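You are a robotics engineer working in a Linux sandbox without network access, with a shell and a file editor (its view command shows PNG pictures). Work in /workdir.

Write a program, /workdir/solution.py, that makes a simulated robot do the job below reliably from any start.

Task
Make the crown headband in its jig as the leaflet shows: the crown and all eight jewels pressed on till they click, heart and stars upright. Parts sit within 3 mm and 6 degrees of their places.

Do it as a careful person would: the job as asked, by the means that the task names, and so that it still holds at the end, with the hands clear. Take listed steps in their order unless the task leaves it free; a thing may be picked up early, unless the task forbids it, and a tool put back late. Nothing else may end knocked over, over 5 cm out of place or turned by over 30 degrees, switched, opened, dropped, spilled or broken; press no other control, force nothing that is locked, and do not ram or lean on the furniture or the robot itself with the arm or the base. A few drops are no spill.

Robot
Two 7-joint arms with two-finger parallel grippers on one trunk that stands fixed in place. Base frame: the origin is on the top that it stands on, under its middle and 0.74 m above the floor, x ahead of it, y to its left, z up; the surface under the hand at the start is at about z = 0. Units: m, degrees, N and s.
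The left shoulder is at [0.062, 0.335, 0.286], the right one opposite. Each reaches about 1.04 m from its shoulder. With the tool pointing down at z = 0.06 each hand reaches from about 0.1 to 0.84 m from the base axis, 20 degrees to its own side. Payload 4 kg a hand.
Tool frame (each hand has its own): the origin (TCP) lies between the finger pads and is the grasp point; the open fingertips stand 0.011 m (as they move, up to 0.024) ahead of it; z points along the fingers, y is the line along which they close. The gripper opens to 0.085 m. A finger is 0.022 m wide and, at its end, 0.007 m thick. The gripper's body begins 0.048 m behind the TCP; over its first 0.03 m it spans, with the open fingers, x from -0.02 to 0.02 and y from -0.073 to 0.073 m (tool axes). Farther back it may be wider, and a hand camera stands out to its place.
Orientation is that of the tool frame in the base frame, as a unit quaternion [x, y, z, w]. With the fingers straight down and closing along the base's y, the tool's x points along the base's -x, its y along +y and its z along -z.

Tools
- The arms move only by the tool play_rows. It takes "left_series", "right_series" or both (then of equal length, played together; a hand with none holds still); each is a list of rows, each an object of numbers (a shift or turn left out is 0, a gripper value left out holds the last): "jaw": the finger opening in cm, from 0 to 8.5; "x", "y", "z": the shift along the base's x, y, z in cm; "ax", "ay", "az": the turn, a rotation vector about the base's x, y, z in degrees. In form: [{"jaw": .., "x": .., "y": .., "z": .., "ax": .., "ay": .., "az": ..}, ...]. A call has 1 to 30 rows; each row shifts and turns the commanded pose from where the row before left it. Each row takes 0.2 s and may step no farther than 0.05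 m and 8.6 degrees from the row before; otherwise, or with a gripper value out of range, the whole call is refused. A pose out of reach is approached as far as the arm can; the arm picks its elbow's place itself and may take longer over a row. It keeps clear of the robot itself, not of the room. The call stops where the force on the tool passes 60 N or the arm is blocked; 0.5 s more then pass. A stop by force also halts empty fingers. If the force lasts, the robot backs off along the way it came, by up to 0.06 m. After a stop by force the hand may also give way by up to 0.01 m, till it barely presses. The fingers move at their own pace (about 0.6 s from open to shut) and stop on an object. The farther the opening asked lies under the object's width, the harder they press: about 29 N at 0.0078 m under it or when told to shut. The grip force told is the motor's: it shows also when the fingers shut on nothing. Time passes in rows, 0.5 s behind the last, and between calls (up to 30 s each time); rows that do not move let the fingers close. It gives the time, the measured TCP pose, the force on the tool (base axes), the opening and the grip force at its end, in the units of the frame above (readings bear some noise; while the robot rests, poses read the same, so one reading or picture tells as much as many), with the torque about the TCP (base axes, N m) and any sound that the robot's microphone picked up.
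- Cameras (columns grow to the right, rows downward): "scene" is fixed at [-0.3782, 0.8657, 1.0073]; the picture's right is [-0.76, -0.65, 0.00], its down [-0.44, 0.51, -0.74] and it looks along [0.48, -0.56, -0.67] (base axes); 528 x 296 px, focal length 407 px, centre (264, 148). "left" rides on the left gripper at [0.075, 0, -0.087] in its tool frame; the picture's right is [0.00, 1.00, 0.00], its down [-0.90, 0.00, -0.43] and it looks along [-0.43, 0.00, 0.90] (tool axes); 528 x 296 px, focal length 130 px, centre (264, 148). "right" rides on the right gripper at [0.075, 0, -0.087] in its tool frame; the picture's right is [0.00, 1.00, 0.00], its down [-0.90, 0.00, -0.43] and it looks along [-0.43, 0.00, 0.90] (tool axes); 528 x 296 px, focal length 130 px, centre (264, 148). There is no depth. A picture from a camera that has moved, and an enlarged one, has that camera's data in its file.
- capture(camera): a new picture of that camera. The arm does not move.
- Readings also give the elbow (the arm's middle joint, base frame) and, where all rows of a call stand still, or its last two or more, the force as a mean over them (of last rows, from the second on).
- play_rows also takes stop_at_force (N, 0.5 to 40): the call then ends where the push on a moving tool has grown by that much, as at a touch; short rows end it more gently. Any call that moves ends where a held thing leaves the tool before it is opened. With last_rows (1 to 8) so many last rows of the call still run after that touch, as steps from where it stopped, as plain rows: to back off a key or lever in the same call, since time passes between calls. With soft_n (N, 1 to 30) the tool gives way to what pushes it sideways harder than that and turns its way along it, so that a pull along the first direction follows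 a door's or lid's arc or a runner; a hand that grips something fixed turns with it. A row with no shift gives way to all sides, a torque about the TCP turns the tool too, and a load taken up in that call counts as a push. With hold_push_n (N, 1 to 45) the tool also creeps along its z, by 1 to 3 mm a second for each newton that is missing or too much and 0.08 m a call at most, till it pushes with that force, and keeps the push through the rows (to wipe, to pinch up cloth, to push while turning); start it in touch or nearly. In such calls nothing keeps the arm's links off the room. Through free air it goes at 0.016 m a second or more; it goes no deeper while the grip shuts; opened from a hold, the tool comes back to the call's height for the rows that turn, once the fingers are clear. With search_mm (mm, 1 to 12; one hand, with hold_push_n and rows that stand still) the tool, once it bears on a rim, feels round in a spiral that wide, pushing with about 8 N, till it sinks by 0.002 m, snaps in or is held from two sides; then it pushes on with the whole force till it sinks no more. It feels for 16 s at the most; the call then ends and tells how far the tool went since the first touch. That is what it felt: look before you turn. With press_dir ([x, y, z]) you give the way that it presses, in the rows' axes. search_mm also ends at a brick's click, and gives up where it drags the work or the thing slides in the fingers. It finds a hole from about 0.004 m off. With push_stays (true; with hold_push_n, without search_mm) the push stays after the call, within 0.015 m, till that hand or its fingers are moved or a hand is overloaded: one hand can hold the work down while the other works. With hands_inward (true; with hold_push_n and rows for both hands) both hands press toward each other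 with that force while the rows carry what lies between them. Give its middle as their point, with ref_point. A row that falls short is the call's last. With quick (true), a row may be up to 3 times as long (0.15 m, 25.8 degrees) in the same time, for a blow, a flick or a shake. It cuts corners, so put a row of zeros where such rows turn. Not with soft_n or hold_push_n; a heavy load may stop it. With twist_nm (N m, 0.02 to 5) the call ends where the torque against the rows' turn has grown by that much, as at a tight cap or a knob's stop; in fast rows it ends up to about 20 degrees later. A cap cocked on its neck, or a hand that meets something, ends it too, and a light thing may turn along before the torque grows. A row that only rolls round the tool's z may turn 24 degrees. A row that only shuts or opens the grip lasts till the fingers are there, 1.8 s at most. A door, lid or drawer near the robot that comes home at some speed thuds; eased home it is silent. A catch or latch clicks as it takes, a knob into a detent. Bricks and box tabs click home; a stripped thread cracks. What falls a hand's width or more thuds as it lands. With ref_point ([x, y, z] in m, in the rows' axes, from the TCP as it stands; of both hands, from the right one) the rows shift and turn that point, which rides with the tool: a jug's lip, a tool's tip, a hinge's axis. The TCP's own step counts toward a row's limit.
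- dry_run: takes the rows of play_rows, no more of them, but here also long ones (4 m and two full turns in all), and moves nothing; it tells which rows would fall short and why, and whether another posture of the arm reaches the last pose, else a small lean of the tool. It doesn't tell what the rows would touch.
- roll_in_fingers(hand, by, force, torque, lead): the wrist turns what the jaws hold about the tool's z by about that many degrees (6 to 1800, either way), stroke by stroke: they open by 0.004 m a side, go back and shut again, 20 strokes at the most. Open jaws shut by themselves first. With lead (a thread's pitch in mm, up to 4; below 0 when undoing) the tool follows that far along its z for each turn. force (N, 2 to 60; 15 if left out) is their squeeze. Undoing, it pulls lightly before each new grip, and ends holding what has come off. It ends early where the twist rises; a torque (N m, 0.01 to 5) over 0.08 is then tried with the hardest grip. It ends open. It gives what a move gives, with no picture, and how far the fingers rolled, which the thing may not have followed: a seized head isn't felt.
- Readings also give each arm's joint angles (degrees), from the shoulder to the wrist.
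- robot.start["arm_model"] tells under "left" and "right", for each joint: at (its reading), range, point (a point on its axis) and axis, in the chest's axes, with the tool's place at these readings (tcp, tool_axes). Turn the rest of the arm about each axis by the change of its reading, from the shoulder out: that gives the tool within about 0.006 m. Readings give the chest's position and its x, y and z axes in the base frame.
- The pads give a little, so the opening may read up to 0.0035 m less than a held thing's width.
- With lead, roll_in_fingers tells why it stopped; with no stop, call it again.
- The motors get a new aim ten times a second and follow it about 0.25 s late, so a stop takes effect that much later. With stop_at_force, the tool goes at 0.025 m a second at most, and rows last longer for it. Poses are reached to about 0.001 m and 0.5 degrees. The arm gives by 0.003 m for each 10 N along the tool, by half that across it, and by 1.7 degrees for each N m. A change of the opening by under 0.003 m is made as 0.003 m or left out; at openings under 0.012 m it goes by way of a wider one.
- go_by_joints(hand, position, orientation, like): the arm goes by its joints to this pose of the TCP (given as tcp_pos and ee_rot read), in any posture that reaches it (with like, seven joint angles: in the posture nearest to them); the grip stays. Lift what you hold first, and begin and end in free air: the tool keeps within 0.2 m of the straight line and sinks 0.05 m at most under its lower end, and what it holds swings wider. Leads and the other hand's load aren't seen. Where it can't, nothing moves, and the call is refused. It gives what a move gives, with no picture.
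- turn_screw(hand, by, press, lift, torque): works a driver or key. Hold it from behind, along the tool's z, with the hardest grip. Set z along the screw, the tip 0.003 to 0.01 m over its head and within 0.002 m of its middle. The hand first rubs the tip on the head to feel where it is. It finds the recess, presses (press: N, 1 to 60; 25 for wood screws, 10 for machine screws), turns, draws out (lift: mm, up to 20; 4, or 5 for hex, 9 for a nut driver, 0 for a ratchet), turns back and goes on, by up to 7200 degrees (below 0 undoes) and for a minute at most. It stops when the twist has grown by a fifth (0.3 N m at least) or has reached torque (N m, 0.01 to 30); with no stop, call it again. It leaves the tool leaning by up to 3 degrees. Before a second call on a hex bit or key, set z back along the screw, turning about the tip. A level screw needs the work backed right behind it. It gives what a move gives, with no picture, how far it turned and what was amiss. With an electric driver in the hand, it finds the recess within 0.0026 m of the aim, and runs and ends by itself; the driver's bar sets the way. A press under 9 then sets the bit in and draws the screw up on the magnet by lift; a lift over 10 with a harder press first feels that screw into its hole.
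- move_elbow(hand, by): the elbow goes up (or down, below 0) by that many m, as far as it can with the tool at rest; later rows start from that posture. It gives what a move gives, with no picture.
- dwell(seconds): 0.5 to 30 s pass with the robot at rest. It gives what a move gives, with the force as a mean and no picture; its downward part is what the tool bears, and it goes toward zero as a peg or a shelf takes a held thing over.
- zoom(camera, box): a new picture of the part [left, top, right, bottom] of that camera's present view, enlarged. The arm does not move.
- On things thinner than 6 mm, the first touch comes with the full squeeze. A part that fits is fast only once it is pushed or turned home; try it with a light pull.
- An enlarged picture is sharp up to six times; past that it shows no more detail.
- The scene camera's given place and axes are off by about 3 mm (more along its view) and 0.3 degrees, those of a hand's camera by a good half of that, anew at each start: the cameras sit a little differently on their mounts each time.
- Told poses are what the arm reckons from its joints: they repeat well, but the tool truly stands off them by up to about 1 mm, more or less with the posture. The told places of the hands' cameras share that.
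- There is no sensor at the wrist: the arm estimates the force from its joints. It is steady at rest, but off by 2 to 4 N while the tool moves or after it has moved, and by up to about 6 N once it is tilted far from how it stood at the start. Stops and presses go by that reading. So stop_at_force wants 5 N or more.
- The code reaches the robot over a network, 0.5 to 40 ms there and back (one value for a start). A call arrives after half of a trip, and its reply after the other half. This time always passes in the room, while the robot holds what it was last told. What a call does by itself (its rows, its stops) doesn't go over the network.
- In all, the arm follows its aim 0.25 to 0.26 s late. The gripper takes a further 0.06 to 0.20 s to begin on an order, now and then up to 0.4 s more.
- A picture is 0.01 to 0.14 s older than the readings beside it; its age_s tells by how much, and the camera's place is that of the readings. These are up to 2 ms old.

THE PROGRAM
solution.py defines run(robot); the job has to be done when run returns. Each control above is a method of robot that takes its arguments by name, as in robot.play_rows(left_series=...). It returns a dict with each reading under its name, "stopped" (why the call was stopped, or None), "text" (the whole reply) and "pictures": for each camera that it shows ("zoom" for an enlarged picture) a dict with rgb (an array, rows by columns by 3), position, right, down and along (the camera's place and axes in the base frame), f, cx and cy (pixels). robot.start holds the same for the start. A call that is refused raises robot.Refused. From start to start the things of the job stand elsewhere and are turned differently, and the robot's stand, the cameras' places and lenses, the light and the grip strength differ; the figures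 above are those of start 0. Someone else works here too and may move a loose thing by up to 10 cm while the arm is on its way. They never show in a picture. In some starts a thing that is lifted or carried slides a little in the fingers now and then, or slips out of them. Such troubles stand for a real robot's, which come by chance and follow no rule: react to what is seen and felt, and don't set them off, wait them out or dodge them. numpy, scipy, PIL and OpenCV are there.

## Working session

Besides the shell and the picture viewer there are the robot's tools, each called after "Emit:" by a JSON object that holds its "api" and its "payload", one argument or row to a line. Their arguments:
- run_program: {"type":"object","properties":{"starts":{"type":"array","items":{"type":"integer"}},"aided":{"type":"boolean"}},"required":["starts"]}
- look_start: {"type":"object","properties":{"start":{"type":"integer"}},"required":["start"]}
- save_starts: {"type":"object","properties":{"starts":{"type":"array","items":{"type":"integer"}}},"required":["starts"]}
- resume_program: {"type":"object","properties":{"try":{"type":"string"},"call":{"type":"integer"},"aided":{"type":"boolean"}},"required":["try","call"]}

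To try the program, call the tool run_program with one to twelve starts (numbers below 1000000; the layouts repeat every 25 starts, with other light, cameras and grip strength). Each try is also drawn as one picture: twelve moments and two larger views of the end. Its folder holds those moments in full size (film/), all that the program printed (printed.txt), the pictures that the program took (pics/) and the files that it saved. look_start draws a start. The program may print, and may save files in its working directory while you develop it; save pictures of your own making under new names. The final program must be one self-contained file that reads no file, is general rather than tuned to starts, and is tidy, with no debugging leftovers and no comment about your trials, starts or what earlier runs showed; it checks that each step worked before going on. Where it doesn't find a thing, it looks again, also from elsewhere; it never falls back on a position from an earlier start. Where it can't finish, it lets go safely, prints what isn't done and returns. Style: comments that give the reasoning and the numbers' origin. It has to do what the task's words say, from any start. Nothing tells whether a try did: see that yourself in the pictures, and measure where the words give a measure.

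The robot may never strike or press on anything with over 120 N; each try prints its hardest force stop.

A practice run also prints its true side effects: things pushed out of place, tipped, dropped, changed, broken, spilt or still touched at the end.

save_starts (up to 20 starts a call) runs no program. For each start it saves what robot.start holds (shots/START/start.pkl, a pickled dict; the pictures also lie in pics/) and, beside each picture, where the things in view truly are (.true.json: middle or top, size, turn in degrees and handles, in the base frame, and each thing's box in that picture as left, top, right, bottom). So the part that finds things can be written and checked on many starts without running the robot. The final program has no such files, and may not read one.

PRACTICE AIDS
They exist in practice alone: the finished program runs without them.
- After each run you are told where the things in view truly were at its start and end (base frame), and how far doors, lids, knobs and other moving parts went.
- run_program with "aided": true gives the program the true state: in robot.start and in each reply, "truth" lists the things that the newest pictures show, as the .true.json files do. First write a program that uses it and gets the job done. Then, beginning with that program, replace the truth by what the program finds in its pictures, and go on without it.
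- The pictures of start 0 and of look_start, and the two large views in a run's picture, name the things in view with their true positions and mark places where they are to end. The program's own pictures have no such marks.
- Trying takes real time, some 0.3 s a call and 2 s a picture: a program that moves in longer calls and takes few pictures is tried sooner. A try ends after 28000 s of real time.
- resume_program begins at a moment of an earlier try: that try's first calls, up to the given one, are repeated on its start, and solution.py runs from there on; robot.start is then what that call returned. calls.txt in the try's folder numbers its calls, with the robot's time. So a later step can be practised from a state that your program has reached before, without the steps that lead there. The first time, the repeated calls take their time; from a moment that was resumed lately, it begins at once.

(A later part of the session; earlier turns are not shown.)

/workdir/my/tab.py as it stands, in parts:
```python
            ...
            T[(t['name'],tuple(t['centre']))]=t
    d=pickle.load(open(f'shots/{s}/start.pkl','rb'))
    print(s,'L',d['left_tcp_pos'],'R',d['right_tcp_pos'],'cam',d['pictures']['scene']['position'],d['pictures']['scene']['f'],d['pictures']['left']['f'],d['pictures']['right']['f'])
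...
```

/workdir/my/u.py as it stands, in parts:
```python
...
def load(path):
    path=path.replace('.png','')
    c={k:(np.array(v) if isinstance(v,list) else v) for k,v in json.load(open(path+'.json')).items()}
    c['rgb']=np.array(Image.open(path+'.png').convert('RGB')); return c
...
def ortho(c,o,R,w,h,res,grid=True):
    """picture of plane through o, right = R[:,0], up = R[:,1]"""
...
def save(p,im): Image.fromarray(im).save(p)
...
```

```bash
cd /workdir; cat src/p3_vision.py
```

```text
# ---------------------------------------------------------------------------------------------
# Pictures
# ---------------------------------------------------------------------------------------------

WIDTH, HEIGHT = 528, 296
HAND_FOCAL = 130.0
# The hand camera's nominal frame (right, down, along) in the tool frame.
CAMERA = pose((0.075, 0, -0.087), unit(np.array([[0, 1, 0], [-0.903, 0, -0.43], [-0.43, 0, 0.903]])).T)


def told_frame(picture):
    u, _, v = np.linalg.svd(np.c_[picture['right'], picture['down'], picture['along']])
    return pose(picture['position'], u @ v)


def white_balance(rgb):
    """Gains that make the table and walls grey; they fill most of a wide picture."""
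    pixels = rgb.reshape(-1, 3).astype(np.float32)
    top = pixels.max(axis=1)
    plain = (top > 60) & (top < 245) & (top - pixels.min(axis=1) < 0.25 * top)
    if plain.sum() < 500:
        return np.ones(3, np.float32)
    return 1 / np.median(pixels[plain] / pixels[plain].mean(axis=1, keepdims=True), axis=0)


def ramp(x, zero, one):
    return np.clip((x - zero) / (one - zero), 0, 1)


class View:
    """A picture and the frame of its camera. For a hand camera, tool is the tool's pose then."""

    def __init__(self, picture, frame, gains, tool=None):
        self.frame, self.tool = frame, tool
        self.f, self.centre = picture['f'], np.array([picture['cx'], picture['cy']])
        self.rgb = picture['rgb'].astype(np.float32) * gains
        self.glare = ramp(picture['rgb'][..., :2].min(axis=2).astype(np.float32), 225, 245)
        self.hue, saturation, self.value = cv2.split(cv2.cvtColor(cv2.GaussianBlur(self.rgb, (0, 0), 0.7),
                                                                  cv2.COLOR_RGB2HSV))
        # Near black, grain alone would give a strong colour.
        self.saturation = saturation * self.value / (self.value + 8)

    @property
    def eye(self):
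        return self.frame[:3, 3]

    def project(self, points):
        p = (np.asarray(points) - self.eye) @ self.frame[:3, :3]
        return self.centre + self.f * p[..., :2] / np.maximum(p[..., 2:], 1e-3)

    def inside(self, uv, border=2):
        return ((uv > border) & (uv < np.array(self.rgb.shape[1::-1]) - border)).all(axis=-1)

    def sample(self, image, uv, border=cv2.BORDER_CONSTANT):
        uv = (uv - 0.5).astype(np.float32)  # a pixel's middle lies at +0.5
        return cv2.remap(image, uv[..., 0], uv[..., 1], cv2.INTER_LINEAR, borderMode=border)

    def colour(self, hue, spread=16):
        """0 to 1: how far each pixel has this clear hue. The greys and the wood have none."""
        return ramp(np.abs(wrap(self.hue - hue)), spread + 8, spread - 4) * ramp(self.saturation, 0.18, 0.38)

    def gold(self):
        """Gold has the wood's hue but twice its saturation; where it mirrors a lamp it burns out."""
        deep = ramp(np.abs(self.hue - 42), 26, 16) * ramp(self.saturation, 0.52, 0.66)
        burnt = self.glare * (0.6 + 0.4 * ramp(self.saturation, 0.1, 0.25))
        return np.maximum(deep, burnt).astype(np.float32)


# ---------------------------------------------------------------------------------------------
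# Finding things roughly
# ---------------------------------------------------------------------------------------------

def plan_grid(plane, half, step):
    """Points on a square in a frame's xy plane; columns run along its x and rows along its y."""
    ticks = np.arange(-round(half / step), round(half / step) + 1) * step
    x, y = np.meshgrid(ticks, ticks)
    return apply(plane, np.dstack([x, y, 0 * x]))


def stencil(polygons, yaw, step, rim):
    """A kernel that gives the mean inside the shape less the mean in a rim around it."""
    reach = int((max(np.linalg.norm(p, axis=1).max() for p in polygons) * MM + rim) / step) + 2
    fine = np.zeros((3 * (2 * reach + 1),) * 2, np.uint8)
    for p in polygons:
        corners = (p @ turn('z', yaw)[:2, :2].T * MM / step + reach) * 3 + 1
        cv2.fillPoly(fine, [np.round(corners * 16).astype(np.int32)], 1, shift=4)
    around = (fine == 0) & (cv2.distanceTransform(1 - fine, cv2.DIST_L2, 3) < 3 * rim / step)
    kernel = fine / fine.sum() - around / around.sum()
    return cv2.resize(kernel.astype(np.float32), None, fx=1 / 3, fy=1 / 3, interpolation=cv2.INTER_AREA) * 9


def match_shape(plan, plane, step, polygons, yaws, rim, count=1, apart=0.015):
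    """The best places of a shape in a map sampled on plan_grid: a list of (score, pose)."""
    scores = np.array([cv2.filter2D(plan, -1, stencil(polygons, yaw, step, rim), borderType=cv2.BORDER_CONSTANT)
                       for yaw in yaws])
    best, middle, found = scores.max(axis=0), len(plan) // 2, []
    for _ in range(count):
        row, col = np.unravel_index(best.argmax(), best.shape)
        yaw = yaws[scores[:, row, col].argmax()]
        found.append((float(best[row, col]), plane @ flat((col - middle) * step, (row - middle) * step, 0, yaw)))
        cv2.circle(best, (int(col), int(row)), int(apart / step), -1, -1)
    return found


def on_leaflet(spots):
    return apply(turn('x', LEAFLET_SLOPE), np.c_[np.array(spots) * MM, np.zeros(len(spots))])


def find_leaflet(views):
    """The leaflet's pose: where its coloured spots fall on colour and its blank ones on white."""
    spots = on_leaflet(LEAFLET_COLOURED + LEAFLET_BLANK)
    count = len(LEAFLET_COLOURED)
    maps = [(ndimage.gaussian_filter(ramp(v.saturation, 0.12, 0.35), 2),
             ndimage.gaussian_filter(ramp(v.saturation, 0.3, 0.12) * ramp(v.value, 60, 130), 2)) for v in views]

    def search(xs, ys, yaws):
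        places = np.array([(x, y, 0) for x in xs for y in ys])
        results = []
        for yaw in yaws:
            frame = turn('z', yaw)
            points = places[:, None] + apply(frame, spots)
            normal = (frame @ turn('x', LEAFLET_SLOPE))[:3, 2]
            score = 0
            for view, (coloured, blank) in zip(views, maps):
                uv = view.project(points)
                facing = ramp(unit(view.eye - points.mean(axis=1)) @ normal, 0.15, 0.4)
                score = score + facing * (view.sample(coloured, uv[:, :count]).mean(axis=1)
                                          * view.sample(blank, uv[:, count:]).mean(axis=1))
            results.append((score.max(), *places[score.argmax(), :2], yaw))
        return max(results)

    _, x, y, yaw = search(np.arange(0.1, 0.7, 0.01), np.arange(-0.6, 0.6, 0.01), np.arange(-170, 0, 4))
    around = np.linspace(-0.012, 0.012, 9)
    score, x, y, yaw = search(x + around, y + around, yaw + np.arange(-4, 5))
    return flat(x, y, 0, yaw) if score > 0.25 else None


def clear_of_leaflet(view, leaflet):
    """A picture mask without the leaflet, whose drawings look like the parts."""
    mask = np.ones(view.value.shape, np.float32)
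    if leaflet is not None:
        w, top = LEAFLET_HALF_WIDTH, LEAFLET_HEIGHT / np.tan(np.radians(LEAFLET_SLOPE))
        # Drawn as many points, because a part of it may lie behind the camera.
        face = np.array([(x, s * top, s * LEAFLET_HEIGHT) for x in np.linspace(-w, w, 15)
                         for s in np.linspace(0, 1, 12)])
        face = apply(leaflet, face)
        face = face[(face - view.eye) @ view.frame[:3, 2] > 0.02]
        if len(face) > 2:
            cv2.fillConvexPoly(mask, cv2.convexHull(view.project(face).clip(-5000, 5000).astype(np.int32)), 0)
    return mask


def search_views(views, leaflet, feature, plane, half, step, polygons, yaws, rim, count=1):
    """match_shape in each of the views; the best (score, pose) come first."""
    grid, found = plan_grid(plane, half, step), []
    for view in views:
        plan = view.sample(feature(view).astype(np.float32) * clear_of_leaflet(view, leaflet), view.project(grid))
        found += match_shape(plan, plane, step, polygons, yaws, rim, count)
    return sorted(found, key=lambda f: -f[0])


# ---------------------------------------------------------------------------------------------
# Measuring things by their edges
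# ---------------------------------------------------------------------------------------------

def find_edges(view, T, outline, reach, strength):
    """Look across each edge point of the outline at pose T, up to reach pixels to either side.

    strength turns colour profiles (inside to outside) into edge strengths. Returns the edge's
    place in the picture, the outward direction there, and whether an edge was found.
    """
    points = apply(T, outline.points)
    uv = view.project(points)
    along = unit(view.project(points + 1e-4 * outline.along @ T[:3, :3].T) - uv)
    across = np.c_[along[:, 1], -along[:, 0]]
    outward = view.project(points + 1e-4 * outline.outward @ T[:3, :3].T) - uv
    across *= np.sign((outward * across).sum(axis=1))[:, None]
    step, pad = 0.25, 10
    offsets = np.arange(-round(reach / step) - pad, round(reach / step) + pad + 1) * step
    line = uv[:, None] + offsets[:, None] * across[:, None]
    profile = sum(view.sample(view.rgb, line + side * along[:, None], cv2.BORDER_REPLICATE) for side in (-1, 0, 1)) / 3
    s = strength(profile)
    peak = s[:, pad:-pad].argmax(axis=1) + pad
    before, top, after = (s[np.arange(len(s)), peak + k] for k in (-1, 0, 1))
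    offset = offsets[peak] + step * 0.5 * (before - after) / np.minimum(before - 2 * top + after, -1e-6)
    # 1.5 grey levels a pixel is about the most that grain alone gives after this smoothing.
    found = (top >= before) & (top >= after) & (top > 1.5) & view.inside(uv, 3)
    return uv + np.where(found, offset, 0)[:, None] * across, across, found


def slope(profile):
    """Change per pixel along profiles that are sampled four times a pixel."""
    return 4 * ndimage.gaussian_filter1d(profile, 3, axis=1, order=1)


def any_edge(profile):
    return np.linalg.norm(slope(profile), axis=2)


def gold_edge(profile):
    """Where gold ends. It tells gold from wood, but lies up to two pixels toward the darker side."""
    red, blue = profile[..., 0], profile[..., 2]
    return -200 * slope((red - blue) / (red + blue + 20))


def hue_edge(hue):
    """Where a hue ends; blind to the white glints on the rims."""
    axis = cv2.cvtColor(np.float32([[[hue, 1, 1]]]), cv2.COLOR_HSV2RGB)[0, 0]
    axis = unit(axis - axis.mean())
    return lambda profile: -slope(profile @ axis)


def fit_outline(views, T, outline, stages, leeway, usable=None):
    """Move pose T till the outline lies on the edges in all views.

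    stages: (reach in m, strength) from coarse to fine. leeway: how far T is expected to be off,
    in mm along and degrees about its own axes. usable(view, T): which points can be seen.
    Returns the pose and the share of the usable points that have an edge within 0.35 mm.
    """
    scale = np.r_[np.array(leeway[:3]) * MM, np.radians(leeway[3:])]
    x = np.zeros(6)
    for reach, strength in stages:
        now, seen, total = T @ nudge(x * scale), [], 0
        for view in views:
            keep = view.inside(view.project(apply(now, outline.points)), 3)
            if usable:
                keep &= usable(view, now)
            if keep.sum() < 5:
                continue
            part = outline.where(keep)
            per_metre = view.f / max(0.02, (now[:3, 3] - view.eye) @ view.frame[:3, 2])
            uv, across, found = find_edges(view, now, part, max(1.5, reach * per_metre), strength)
            seen.append((view, part.points[found], uv[found], across[found] / per_metre))
            total += keep.sum()
        if sum(len(s[1]) for s in seen) < 12:
            return T, 0.0

        def misses(x):
            at = T @ nudge(x * scale)
            return np.concatenate([((v.project(apply(at, p)) - uv) * across).sum(axis=1) for v, p, uv, across in seen])

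        # Neighbouring points err together, so all of them count as about 25 independent ones.
        noise, weight = max(0.12 * MM, reach / 5), 25 / sum(len(s[1]) for s in seen)

        def residuals(x):
            r = misses(x) / noise
            return np.r_[np.sign(r) * np.sqrt(weight * np.log1p(r * r)), x * min(1.0, 0.12 * MM / noise) ** 0.5]

        x = least_squares(residuals, x, method='lm', max_nfev=120).x
    return T @ nudge(x * scale), float((np.abs(misses(x)) < 0.35 * MM).sum() / total)


def pad_outline(half_gap):
    """Edges of the open finger pads as the hand's camera sees them, in the tool frame.

    They come from a joint fit to many cameras' pictures. Each edge's outward direction points
    from its darker to its lighter side: the pad is black, its flank grey, the room lighter.
    """
    edges = [((11, 2.5, 7.0), (11, 5.5, 7.0), (0, 0, 1), 5),  # the flank's tip
             ((11, 6.65, -24), (11, 6.65, 0), (0, -1, 0), 14),  # the flank's outer edge
             ((11, 1.54, -24), (11, 1.54, 5), (0, 1, 0), 14),  # the flank's inner edge
             ((11, 2.5, -26.9), (11, 6.0, -26.9), (0, 0, 1), 5),  # the flank's root
             ((-11, 0.09, -20), (-11, 0.09, 3), (-1, 0, 0), 12),  # the pad's far edge
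             ((-5, 0, 10.4), (5, 0, 10.4), (0, 0, 1), 8)]  # the pad's tip
    points, along, outward = [], [], []
    for side in ([1, 1, 1], [1, -1, 1]):
        for a, b, lighter, count in edges:
            points += list((np.linspace(a, b, count) * MM + [0, half_gap, 0]) * side)
            along += [unit(np.subtract(b, a) * side)] * count
            outward += [np.multiply(lighter, side)] * count
    return Outline(points, along, outward)


def calibrate_mount(picture, opening):
    """The camera's true frame in the tool frame, from a picture of the open fingers, and the fit's quality."""
    view, pads = View(picture, CAMERA, np.ones(3, np.float32)), pad_outline(opening / 2)
    # The mount is off by 1.5 mm or so: try shifts up to four times that for contrast across the edges.
    grey = cv2.GaussianBlur(view.rgb.mean(axis=2), (0, 0), 1)
    ticks = np.arange(-6, 6.1, 0.5) * MM
    shifts = np.array([(x, y, z) for x in ticks for y in ticks for z in ticks])
    light, dark = (view.sample(grey, view.project(shifts[:, None] + pads.points + side * 0.8 * MM * pads.outward))
                   for side in (1, -1))
    start = pose(shifts[(light - dark).clip(-15, 15).sum(axis=1).argmax()])
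    stages = [(reach * MM, lambda profile: slope(profile.mean(axis=2))) for reach in (1.2, 0.8, 0.5, 0.5)]
    T, quality = fit_outline([view], start, pads, stages, (10, 10, 10, 0.6, 0.6, 0.6))
    return inv(T) @ CAMERA, quality
```

```bash
cd /workdir; cat my/lib.py; echo ------; cat my/kin.py; echo ------; cat my/t1.py; echo -----; cat my/u.py; echo ----; cat my/m.py; echo; cat solution.py | tail -60
```

```text
import numpy as np, pickle
from scipy.spatial.transform import Rotation as Rot
DOWN=np.array([[-1.,0,0],[0,1,0],[0,0,-1]])
def Rz(d): return Rot.from_euler('z',d,degrees=True).as_matrix()
def Ry(d): return Rot.from_euler('y',d,degrees=True).as_matrix()
def Rx(d): return Rot.from_euler('x',d,degrees=True).as_matrix()
class Bot:
    def __init__(s,robot):
        s.r=robot; s.last=robot.start; s.n=0
    def pose(s,h):
        return np.array(s.last[h+'_tcp_pos']), Rot.from_quat(s.last[h+'_ee_rot']).as_matrix()
    def move(s,h,p,R=None,jaw=None,step=0.04,astep=8,**kw):
        p0,R0=s.pose(h)
        if R is None: R=R0
        d=np.array(p)-p0; rv=Rot.from_matrix(R@R0.T).as_rotvec(degrees=True)
        n=int(max(1,np.ceil(np.linalg.norm(d)/step),np.ceil(np.linalg.norm(rv)/astep)))
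        row=dict(x=d[0]*100/n,y=d[1]*100/n,z=d[2]*100/n,ax=rv[0]/n,ay=rv[1]/n,az=rv[2]/n)
        row={k:float(v) for k,v in row.items()}
        if jaw is not None: row['jaw']=jaw*100
        while n>0:
            m=min(n,30); n-=m
            s.last=s.r.play_rows(**{h+'_series':[dict(row) for _ in range(m)]},**kw)
            if s.last['stopped']: print('STOP',s.last['stopped']); break
        p1,R1=s.pose(h)
        print('move',h,np.round(p,4),'err',np.round((p1-p)*1000,1),np.round(Rot.from_matrix(R1@R.T).as_rotvec(degrees=True),2),'F',s.last[h+'_ft_force'],'q',s.last[h+'_joint angles'])
        return s.last
    def save(s,name,pic):
        pickle.dump(pic,open(name+'.pkl','wb'))
    def cap(s,c,name=None):
        r=s.r.capture(camera=c); p=r['pictures'][c]
        if name: s.save(name,p)
        return p
    def zoom(s,c,box,name=None):
        r=s.r.zoom(camera=c,box=[float(b) for b in box]); p=r['pictures']['zoom']
        if name: s.save(name,p)
        return p
def proj(c,P):
    d=np.asarray(P,float)-c['position']; z=d@c['along']
    return np.stack([c['cx']+c['f']*(d@c['right'])/z,c['cy']+c['f']*(d@c['down'])/z],-1)
def truth(r):
    T={}
    for t in r['truth']: T.setdefault(t['name'],[]).append(t)
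    return T
def look_pose(target,dist,yaw,pitch=0):
    """tool pose so that the camera is at dist from target, looking at it; pitch 0 = from straight above (tool stays down)"""
    R=Rz(yaw)@Ry(pitch)@DOWN
    cam=np.array(target)+Rz(yaw)@Ry(pitch)@np.array([0,0,dist])
    return cam-R@np.array([0.075,0,-0.087]),R
def zoom_at(b,h,c,P,k=6,name=None):
    u,v=proj(c,P); w,hh=528/k,296/k
    return b.zoom(h,[u-w/2,v-hh/2,u+w/2,v+hh/2],name)
------
import numpy as np,pickle
from scipy.spatial.transform import Rotation as Rot
def fk(m,q):
    R=np.eye(3); t=np.zeros(3); pts=[];axs=[]
    for a,p,d in zip(np.array(m['axis']),np.array(m['point']),np.radians(np.array(q)-m['at'])):
        pts.append(R@p+t); axs.append(R@a)
        Q=Rot.from_rotvec(a/np.linalg.norm(a)*d).as_matrix()
        t=t+R@(p-Q@p); R=R@Q
    return R@np.array(m['tcp'])+t, R@np.array(m['tool_axes']).T, np.array(pts),np.array(axs)
if __name__=='__main__':
    st=pickle.load(open('../shots/9/start.pkl','rb'))
    for h in('left','right'):
        m=st['arm_model'][h]
        p,R,pts,axs=fk(m,[0]*7); print(np.round(pts,4),np.round(axs,3),p,R.round(3))
    print(fk(st['arm_model']['right'],[8.1, -1.1, 5.5, 142.9, 0.0, 38.4, -137.6])[:2])
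------
import sys,glob,pickle,time
exec(''.join(open(f).read() for f in sorted(glob.glob('/workdir/src/p[123]*.py'))))
np.set_printoptions(suppress=True,linewidth=200,precision=3)
for f in sorted(glob.glob('/workdir/runs/009*/ov.pkl')):
    o=pickle.load(open(f,'rb')); T={}
    for k in o:
        for t in o[k].get('truth',[]): T.setdefault(t['name'],t)
    t0=time.time(); V=[];ms=[]
    for h in('left','right'):
        m,q=calibrate_mount(o[h+'F']['pictures']['zoom'],o['read'][h+'_width']); ms.append(f"{((m-CAMERA)[:3,3]*1000).round(1)} {turn_between(CAMERA,m).round(2)} {q:.2f}")
        p=o[h]['pictures'][h]; tool=told_frame(p)@inv(CAMERA); off=tool[:3,3]-o['read'][h+'_tcp_pos']; tool[:3,3]=o['read'][h+'_tcp_pos']
        V.append(View(p,tool@m,white_balance(p['rgb'])))
    p=o['start']['pictures']['scene']; V.append(View(p,told_frame(p),white_balance(p['rgb'])))
    t1=time.time(); L=find_leaflet(V); t=T['leaflet']; Lt=flat(*t['centre'][:2],0,t['yaw'])@shift(y=-.0965); t2=time.time()
    def e(A,B): d=inv(B)@A; return f"{(d[:2,3]*1000).round(0)} {yaw_of(d):.0f}"
    b=search_views(V,L,lambda v:v.colour(338),shift(.3,0,TAB_Z),.6,.003,[BAND,TAB_CORNERS],np.arange(-180,180,6),.006); t=T['pink headband']; Bt=flat(*t['centre'][:2],0,t['yaw'])@shift(y=.0585); t3=time.time()
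    c=search_views(V,L,View.gold,shift(.3,0,.018),.6,.004,CROWN_POLYGONS,np.arange(-180,180,10),.01); t=T['gold crown']; Ct=flat(*t['centre'][:2],0,t['yaw']); t4=time.time()
    print(f[-9:-7],*ms); print('   leaf',e(L,Lt),'band',[f'{s:.2f} '+e(A,Bt) for s,A in b],'crown',[f'{s:.2f} '+e(A,Ct) for s,A in c],np.diff([t0,t1,t2,t3,t4]).round(1))
-----
import json,numpy as np,cv2
from PIL import Image
from scipy.spatial.transform import Rotation as Rot
def load(path):
    path=path.replace('.png','')
    c={k:(np.array(v) if isinstance(v,list) else v) for k,v in json.load(open(path+'.json')).items()}
    c['rgb']=np.array(Image.open(path+'.png').convert('RGB')); return c
def proj(c,P):
    d=np.asarray(P,float)-c['position']; z=d@c['along']
    return np.stack([c['cx']+c['f']*(d@c['right'])/z,c['cy']+c['f']*(d@c['down'])/z],-1)
def ray(c,uv):
    uv=np.asarray(uv,float)
    return c['along']+((uv[...,0:1]-c['cx'])/c['f'])*c['right']+((uv[...,1:2]-c['cy'])/c['f'])*c['down']
def hit(c,uv,z):
    r=ray(c,uv); return c['position']+r*((z-c['position'][2])/r[...,2:3])
def Rz(d): return Rot.from_euler('z',d,degrees=True).as_matrix()
def ortho(c,o,R,w,h,res,grid=True):
    """picture of plane through o, right = R[:,0], up = R[:,1]"""
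    nx,ny=int(w/res),int(h/res)
    X,Y=np.meshgrid((np.arange(nx)+.5-nx/2)*res,-(np.arange(ny)+.5-ny/2)*res)
    P=np.array(o)+X[...,None]*R[:,0]+Y[...,None]*R[:,1]
    uv=(proj(c,P)-0.5).astype(np.float32)
    im=cv2.remap(c['rgb'],uv[...,0],uv[...,1],cv2.INTER_CUBIC)
    if grid:
        ov=im.copy()
        for k in range(-20,21):
            x=int(round(nx/2+k*0.01/res)); y=int(round(ny/2-k*0.01/res))
            cv2.line(ov,(x,0),(x,ny),(0,255,255),1); cv2.line(ov,(0,y),(nx,y),(0,255,255),1)
            cv2.putText(ov,str(k*10),(x+1,10),0,0.35,(255,255,255)); cv2.putText(ov,str(k*10),(0,y-1),0,0.35,(255,255,255))
        im=cv2.addWeighted(im,0.65,ov,0.35,0)
    return im
def save(p,im): Image.fromarray(im).save(p)
def triang(cs,uvs):
    A=np.zeros((3,3));b=np.zeros(3)
    for c,uv in zip(cs,uvs):
        r=ray(c,uv); r/=np.linalg.norm(r); M=np.eye(3)-np.outer(r,r); A+=M; b+=M@c['position']
    P=np.linalg.solve(A,b); return P,[np.round(proj(c,P)-uv,1) for c,uv in zip(cs,uvs)]
----
import sys,glob
from PIL import Image, ImageDraw
out=sys.argv[1]; cols=int(sys.argv[2]); fs=sys.argv[3:]
ims=[Image.open(f).convert('RGB') for f in fs]
w=max(i.width for i in ims); h=max(i.height for i in ims)
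M=Image.new('RGB',(w*cols,h*((len(ims)+cols-1)//cols)))
for i,(im,f) in enumerate(zip(ims,fs)):
    ImageDraw.Draw(im).text((3,3),f.split('/')[-1],fill=(255,255,0)); M.paste(im,(w*(i%cols),h*(i//cols)))
M.save(out)

def Rx(d): return Rot.from_euler('x',d,degrees=True).as_matrix()
class Bot:
    def __init__(s,robot):
        s.r=robot; s.last=robot.start; s.n=0
    def pose(s,h):
        return np.array(s.last[h+'_tcp_pos']), Rot.from_quat(s.last[h+'_ee_rot']).as_matrix()
    def move(s,h,p,R=None,jaw=None,step=0.04,astep=8,**kw):
        p0,R0=s.pose(h)
        if R is None: R=R0
        d=np.array(p)-p0; rv=Rot.from_matrix(R@R0.T).as_rotvec(degrees=True)
        n=int(max(1,np.ceil(np.linalg.norm(d)/step),np.ceil(np.linalg.norm(rv)/astep)))
        row=dict(x=d[0]*100/n,y=d[1]*100/n,z=d[2]*100/n,ax=rv[0]/n,ay=rv[1]/n,az=rv[2]/n)
        row={k:float(v) for k,v in row.items()}
        if jaw is not None: row['jaw']=jaw*100
        while n>0:
            m=min(n,30); n-=m
            s.last=s.r.play_rows(**{h+'_series':[dict(row) for _ in range(m)]},**kw)
            if s.last['stopped']: print('STOP',s.last['stopped']); break
        p1,R1=s.pose(h)
        if 0: print('move',h,np.round(p,4),'err',np.round((p1-p)*1000,1),np.round(Rot.from_matrix(R1@R.T).as_rotvec(degrees=True),2),'F',s.last[h+'_ft_force'],'q',s.last[h+'_joint angles'])
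        return s.last
    def save(s,name,pic):
        pickle.dump(pic,open(name+'.pkl','wb'))
    def cap(s,c,name=None):
        r=s.r.capture(camera=c); p=r['pictures'][c]
        if name: s.save(name,p)
        return p
    def zoom(s,c,box,name=None):
        r=s.r.zoom(camera=c,box=[float(b) for b in box]); p=r['pictures']['zoom']
        if name: s.save(name,p)
        return p
def proj(c,P):
    d=np.asarray(P,float)-c['position']; z=d@c['along']
    return np.stack([c['cx']+c['f']*(d@c['right'])/z,c['cy']+c['f']*(d@c['down'])/z],-1)
def truth(r):
    T={}
    for t in r['truth']: T.setdefault(t['name'],[]).append(t)
    return T
def look_pose(target,dist,yaw,pitch=0):
    """tool pose so that the camera is at dist from target, looking at it; pitch 0 = from straight above (tool stays down)"""
    R=Rz(yaw)@Ry(pitch)@DOWN
    cam=np.array(target)+Rz(yaw)@Ry(pitch)@np.array([0,0,dist])
    return cam-R@np.array([0.075,0,-0.087]),R
def zoom_at(b,h,c,P,k=6,name=None):
    u,v=proj(c,P); w,hh=528/k,296/k
    return b.zoom(h,[u-w/2,v-hh/2,u+w/2,v+hh/2],name)
def run(robot):
    b=Bot(robot)
    out={'start':robot.start}
    for h in('left','right'):
        p,R=b.pose(h)
        if p[2]<0.30: b.move(h,[p[0],p[1],0.30])
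    b.move('right',[0.275,-0.19,0.33],DOWN)
    b.move('left',[0.275,0.17,0.33],DOWN)
    out['read']=b.last
    for h in('left','right'):
        out[h]=robot.capture(camera=h)
        out[h+'A']=robot.zoom(camera=h,box=[113,0,415,169.3])
        out[h+'F']=robot.zoom(camera=h,box=[176,150,352,248.7])
    pickle.dump(out,open('ov.pkl','wb'))
```

View /workdir/start0/pics/000_scene.png

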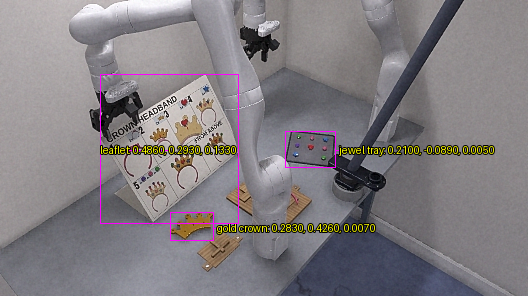

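```bash
cd /workdir; ls runs/005_start1/pics runs/007_start1 | head -100; python3 -c "
import json
for t in json.load(open('shots/1/pics/000_scene.true.json')) if 0 else []: print(t)
"; ls shots/1 shots/1/pics; cat shots/1/pics/*scene.true.json | head -c 3500
```

```text
runs/005_start1/pics:
000_left.json
000_left.png
000_right.json
000_right.png
000_scene.json
000_scene.png
003_left.json
003_left.png
004_zoom.json
004_zoom.png
005_zoom.json
005_zoom.png
007_left.json
007_left.png
008_zoom.json
008_zoom.png
009_zoom.json
009_zoom.png
012_left.json
012_left.png
013_zoom.json
013_zoom.png
014_zoom.json
014_zoom.png
017_left.json
017_left.png
018_zoom.json
018_zoom.png
019_zoom.json
019_zoom.png
022_left.json
022_left.png
023_zoom.json
023_zoom.png
024_zoom.json
024_zoom.png
026_left.json
026_left.png
027_zoom.json
027_zoom.png
028_zoom.json
028_zoom.png
032_right.json
032_right.png
033_zoom.json
033_zoom.png
034_zoom.json
034_zoom.png
035_zoom.json
035_zoom.png
036_zoom.json
036_zoom.png
038_right.json
038_right.png
039_zoom.json
039_zoom.png
040_zoom.json
040_zoom.png
041_zoom.json
041_zoom.png
042_zoom.json
042_zoom.png

runs/007_start1:
calls.txt
crown0.pkl
crown1.pkl
crown10.pkl
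crown2.pkl
crown3.pkl
crown4.pkl
crown5.pkl
crown6.pkl
crown7.pkl
crown8.pkl
crown9.pkl
film
film.png
fing0_0.pkl
fing20_0.pkl
fing50_-1.pkl
fing50_1.pkl
fing85_-1.pkl
fing85_1.pkl
pics
printed.txt
solution.py
tab0.pkl
tab1.pkl
tab2.pkl
tab3.pkl
tab4.pkl
tab5.pkl
shots/1:
pics
start.pkl

shots/1/pics:
000_left.json
000_left.png
000_left.true.json
000_right.json
000_right.png
000_right.true.json
000_scene.json
000_scene.png
000_scene.true.json
{"time_s": 0.0, "things": [{"name": "gold crown", "centre": [0.161, -0.157, 0.008], "size": [0.138, 0.087, 0.017], "yaw": 65.0, "tilt": 0, "foot_top_z": [0.0, 0.017], "box": [215, 103, 252, 139]}, {"name": "red heart jewel", "centre": [0.414, -0.499, 0.01], "size": [0.024, 0.022, 0.012], "yaw": -49.0, "tilt": 0, "foot_top_z": [0.004, 0.016], "box": [341, 224, 351, 235]}, {"name": "blue star jewel", "centre": [0.449, -0.435, 0.01], "size": [0.022, 0.021, 0.012], "yaw": -60.0, "tilt": 0, "foot_top_z": [0.004, 0.016], "box": [350, 200, 359, 210]}, {"name": "blue star jewel", "centre": [0.382, -0.56, 0.01], "size": [0.022, 0.021, 0.012], "yaw": -94.0, "tilt": 0, "foot_top_z": [0.004, 0.016], "box": [329, 252, 340, 263]}, {"name": "green round jewel", "centre": [0.352, -0.464, 0.01], "size": [0.015, 0.016, 0.012], "yaw": -74.0, "tilt": 0, "foot_top_z": [0.004, 0.016], "box": [311, 214, 319, 221]}, {"name": "pink round jewel", "centre": [0.428, -0.546, 0.01], "size": [0.015, 0.016, 0.012], "yaw": -65.0, "tilt": 0, "foot_top_z": [0.004, 0.016], "box": [352, 246, 360, 254]}, {"name": "purple round jewel", "centre": [0.462, -0.484, 0.01], "size": [0.015, 0.016, 0.012], "yaw": -74.0, "tilt": 0, "foot_top_z": [0.004, 0.016], "box": [361, 219, 369, 227]}, {"name": "pink round jewel", "centre": [0.366, -0.512, 0.01], "size": [0.015, 0.016, 0.012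], "yaw": -54.0, "tilt": 0, "foot_top_z": [0.004, 0.016], "box": [321, 233, 328, 241]}, {"name": "green round jewel", "centre": [0.476, -0.532, 0.01], "size": [0.015, 0.016, 0.012], "yaw": -74.0, "tilt": 0, "foot_top_z": [0.004, 0.016], "box": [372, 239, 380, 247]}, {"name": "leaflet", "centre": [0.544, -0.16, 0.133], "size": [0.42, 0.193, 0.265], "yaw": -57.0, "tilt": 0, "foot_top_z": [0.0, 0.265], "box": [295, 0, 440, 157]}, {"name": "jewel tray", "centre": [0.414, -0.498, 0.005], "size": [0.17, 0.17, 0.009], "yaw": -74.0, "tilt": 0, "foot_top_z": [0.0, 0.009], "box": [296, 192, 397, 278]}, {"name": "pink headband", "centre": [0.246, -0.32, 0.016], "size": [0.12, 0.132, 0.008], "yaw": -45.0, "tilt": 0, "foot_top_z": [0.012, 0.02], "box": [235, 145, 289, 192]}]}
```

```bash
cd /workdir; P=runs/005_start1/pics; python3 my/m.py pics/m1.png 3 $P/004_zoom.png $P/008_zoom.png $P/013_zoom.png $P/018_zoom.png $P/023_zoom.png $P/027_zoom.png $P/033_zoom.png $P/034_zoom.png $P/039_zoom.png; python3 -c "
import pickle
s=pickle.load(open('shots/1/start.pkl','rb'))
print(s.keys()); print(s['arm_model']['right'])"
```

```text
dict_keys(['stopped', 'text', 't', 'left_tcp_pos', 'left_ee_rot', 'left_ft_force', 'left_torque', 'left_width', 'left_grip_force', 'left_joint angles', 'left_elbow', 'right_tcp_pos', 'right_ee_rot', 'right_ft_force', 'right_torque', 'right_width', 'right_grip_force', 'right_joint angles', 'right_elbow', 'chest position', 'chest axes', 'pictures', 'arm_model'])
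{'at': [-23.9, 24.78, 19.11, 84.56, -8.26, 71.94, -136.09], 'range': [[-175.0, 175.0], [-126.0, 126.0], [-175.0, 175.0], [2.0, 145.0], [-175.0, 175.0], [-117.0, 117.0], [-175.0, 175.0]], 'point': [[0.06, -0.33, -0.1283], [0.0578, -0.3349, 0.0], [0.1358, -0.3765, 0.191], [0.2206, -0.4074, 0.3812], [0.3676, -0.5403, 0.3161], [0.4403, -0.61, 0.2834], [0.4406, -0.6102, 0.116]], 'axis': [[0.0, 0.0, 1.0], [0.4051, 0.9143, 0.0], [-0.3832, 0.1698, -0.9079], [0.6545, 0.7435, -0.1372], [-0.6852, 0.66, 0.3082], [0.6936, 0.7203, -0.0006], [-0.0009, 0.0017, 1.0]], 'slides': [False, False, False, False, False, False, False], 'tcp': [0.4407, -0.6104, -0.0261], 'tool_axes': [[-1.0, 0.0001, -0.0009], [0.0001, 1.0, -0.0017], [0.0009, -0.0017, -1.0]]}
```

View /workdir/pics/m1.png

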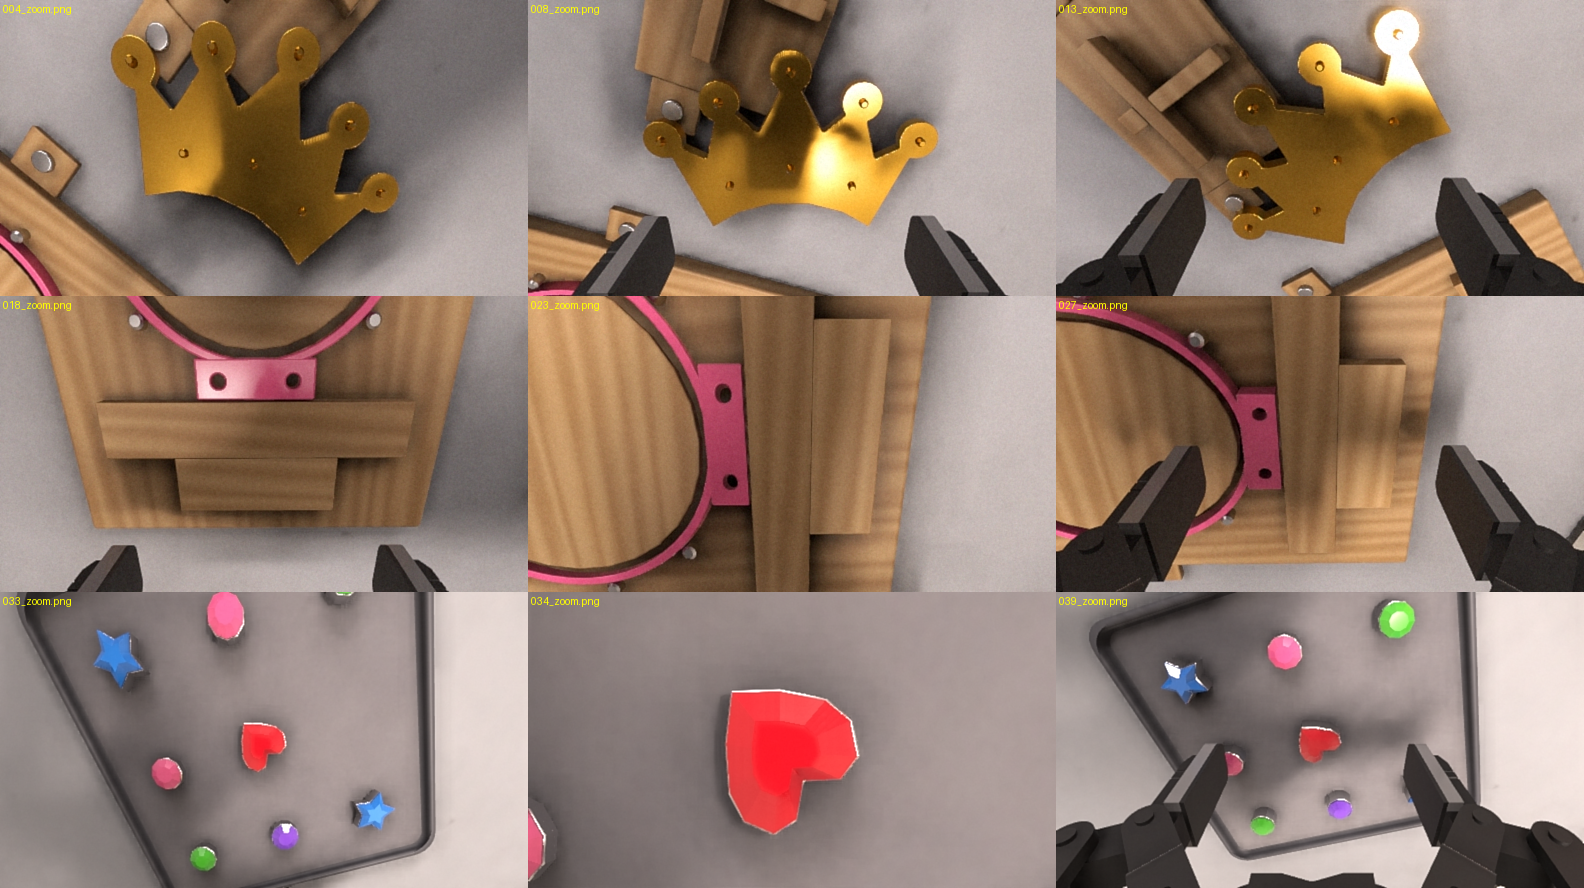

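```bash
cd /workdir; cat > my/walls.py <<'E'
import sys; sys.path.insert(0,'my')
from u import *
import pickle
ims=[]
for s in (0,1,3,13,2,17):
    c=load(f'shots/{s}/pics/000_scene.png')
    im=ortho(c,[0.3,0,0],np.array([[0,1,0],[-1,0,0],[0,0,1.]]),2.2,1.6,0.0042,grid=False)
    for k in np.arange(-1,1.01,.2):
        x=int(im.shape[1]/2-k/0.0042); cv2.line(im,(x,0),(x,400),(0,255,255),1); cv2.putText(im,f'{k:.1f}',(x+1,10),0,.35,(255,255,0))
    for k in np.arange(-.4,1.01,.2):
        y=int(im.shape[0]/2-(k-.3)/0.0042); cv2.line(im,(0,y),(600,y),(0,255,255),1); cv2.putText(im,f'{k:.1f}',(1,y-1),0,.35,(255,255,0))
    save(f'pics/w{s}.png',im)
for s in range(25):
    st=pickle.load(open(f'shots/{s}/start.pkl','rb'))
    print(s,np.round(st['left_tcp_pos'],2),np.round(st['right_tcp_pos'],2),st['chest position'])
E
python3 my/walls.py; python3 my/m.py pics/m2.png 3 pics/w0.png pics/w1.png pics/w3.png pics/w13.png pics/w2.png pics/w17.png
```

```text
0 [0.51 0.44 0.28] [ 0.45 -0.07  0.27] [0.0001, 0.0001, 0.2858]
1 [ 0.37 -0.06  0.28] [ 0.44 -0.61  0.26] [-0.0001, 0.0001, 0.2856]
2 [ 0.37 -0.07  0.36] [ 0.36 -0.51  0.36] [0.0001, 0.0, 0.2859]
3 [0.44 0.12 0.27] [ 0.47 -0.28  0.35] [0.0, 0.0001, 0.2857]
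4 [ 0.45 -0.09  0.26] [ 0.44 -0.61  0.31] [0.0001, -0.0, 0.2859]
5 [ 0.37 -0.05  0.28] [ 0.48 -0.58  0.27] [0.0, -0.0001, 0.2857]
6 [0.45 0.11 0.28] [ 0.49 -0.24  0.28] [-0.0, -0.0001, 0.2858]
7 [ 0.45 -0.07  0.36] [ 0.43 -0.63  0.27] [0.0, 0.0001, 0.2858]
8 [ 0.45 -0.08  0.36] [ 0.41 -0.47  0.31] [0.0, 0.0001, 0.2859]
9 [ 0.54 -0.08  0.29] [ 0.44 -0.61  0.29] [-0.0001, 0.0, 0.2859]
10 [ 0.37 -0.03  0.35] [ 0.47 -0.59  0.25] [0.0001, -0.0001, 0.2859]
11 [ 0.38 -0.    0.28] [ 0.45 -0.6   0.3 ] [-0.0001, -0.0, 0.2858]
12 [ 0.38 -0.02  0.35] [ 0.43 -0.61  0.31] [0.0002, -0.0001, 0.2858]
13 [ 0.54 -0.03  0.29] [ 0.42 -0.47  0.32] [0.0001, -0.0, 0.2857]
14 [ 0.54 -0.08  0.33] [ 0.44 -0.61  0.3 ] [-0.0002, -0.0, 0.2858]
15 [ 0.54 -0.06  0.3 ] [ 0.41 -0.54  0.33] [-0.0001, 0.0, 0.2857]
16 [0.42 0.17 0.34] [ 0.42 -0.19  0.33] [0.0002, -0.0001, 0.2858]
17 [ 0.45 -0.08  0.31] [ 0.4  -0.43  0.33] [-0.0, -0.0002, 0.2859]
18 [ 0.54 -0.03  0.31] [ 0.41 -0.45  0.34] [-0.0003, 0.0, 0.2858]
19 [ 0.37 -0.03  0.28] [ 0.45 -0.53  0.32] [0.0, 0.0001, 0.2856]
20 [ 0.38 -0.01  0.28] [ 0.41 -0.48  0.27] [-0.0001, 0.0, 0.2858]
21 [ 0.54 -0.06  0.31] [ 0.46 -0.52  0.36] [-0.0001, -0.0002, 0.2858]
22 [ 0.45 -0.09  0.31] [ 0.42 -0.47  0.35] [0.0001, -0.0002, 0.2858]
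23 [ 0.54 -0.08  0.3 ] [ 0.43 -0.59  0.29] [-0.0001, 0.0001, 0.2858]
24 [ 0.54 -0.04  0.3 ] [ 0.46 -0.53  0.27] [0.0001, 0.0, 0.2858]
```

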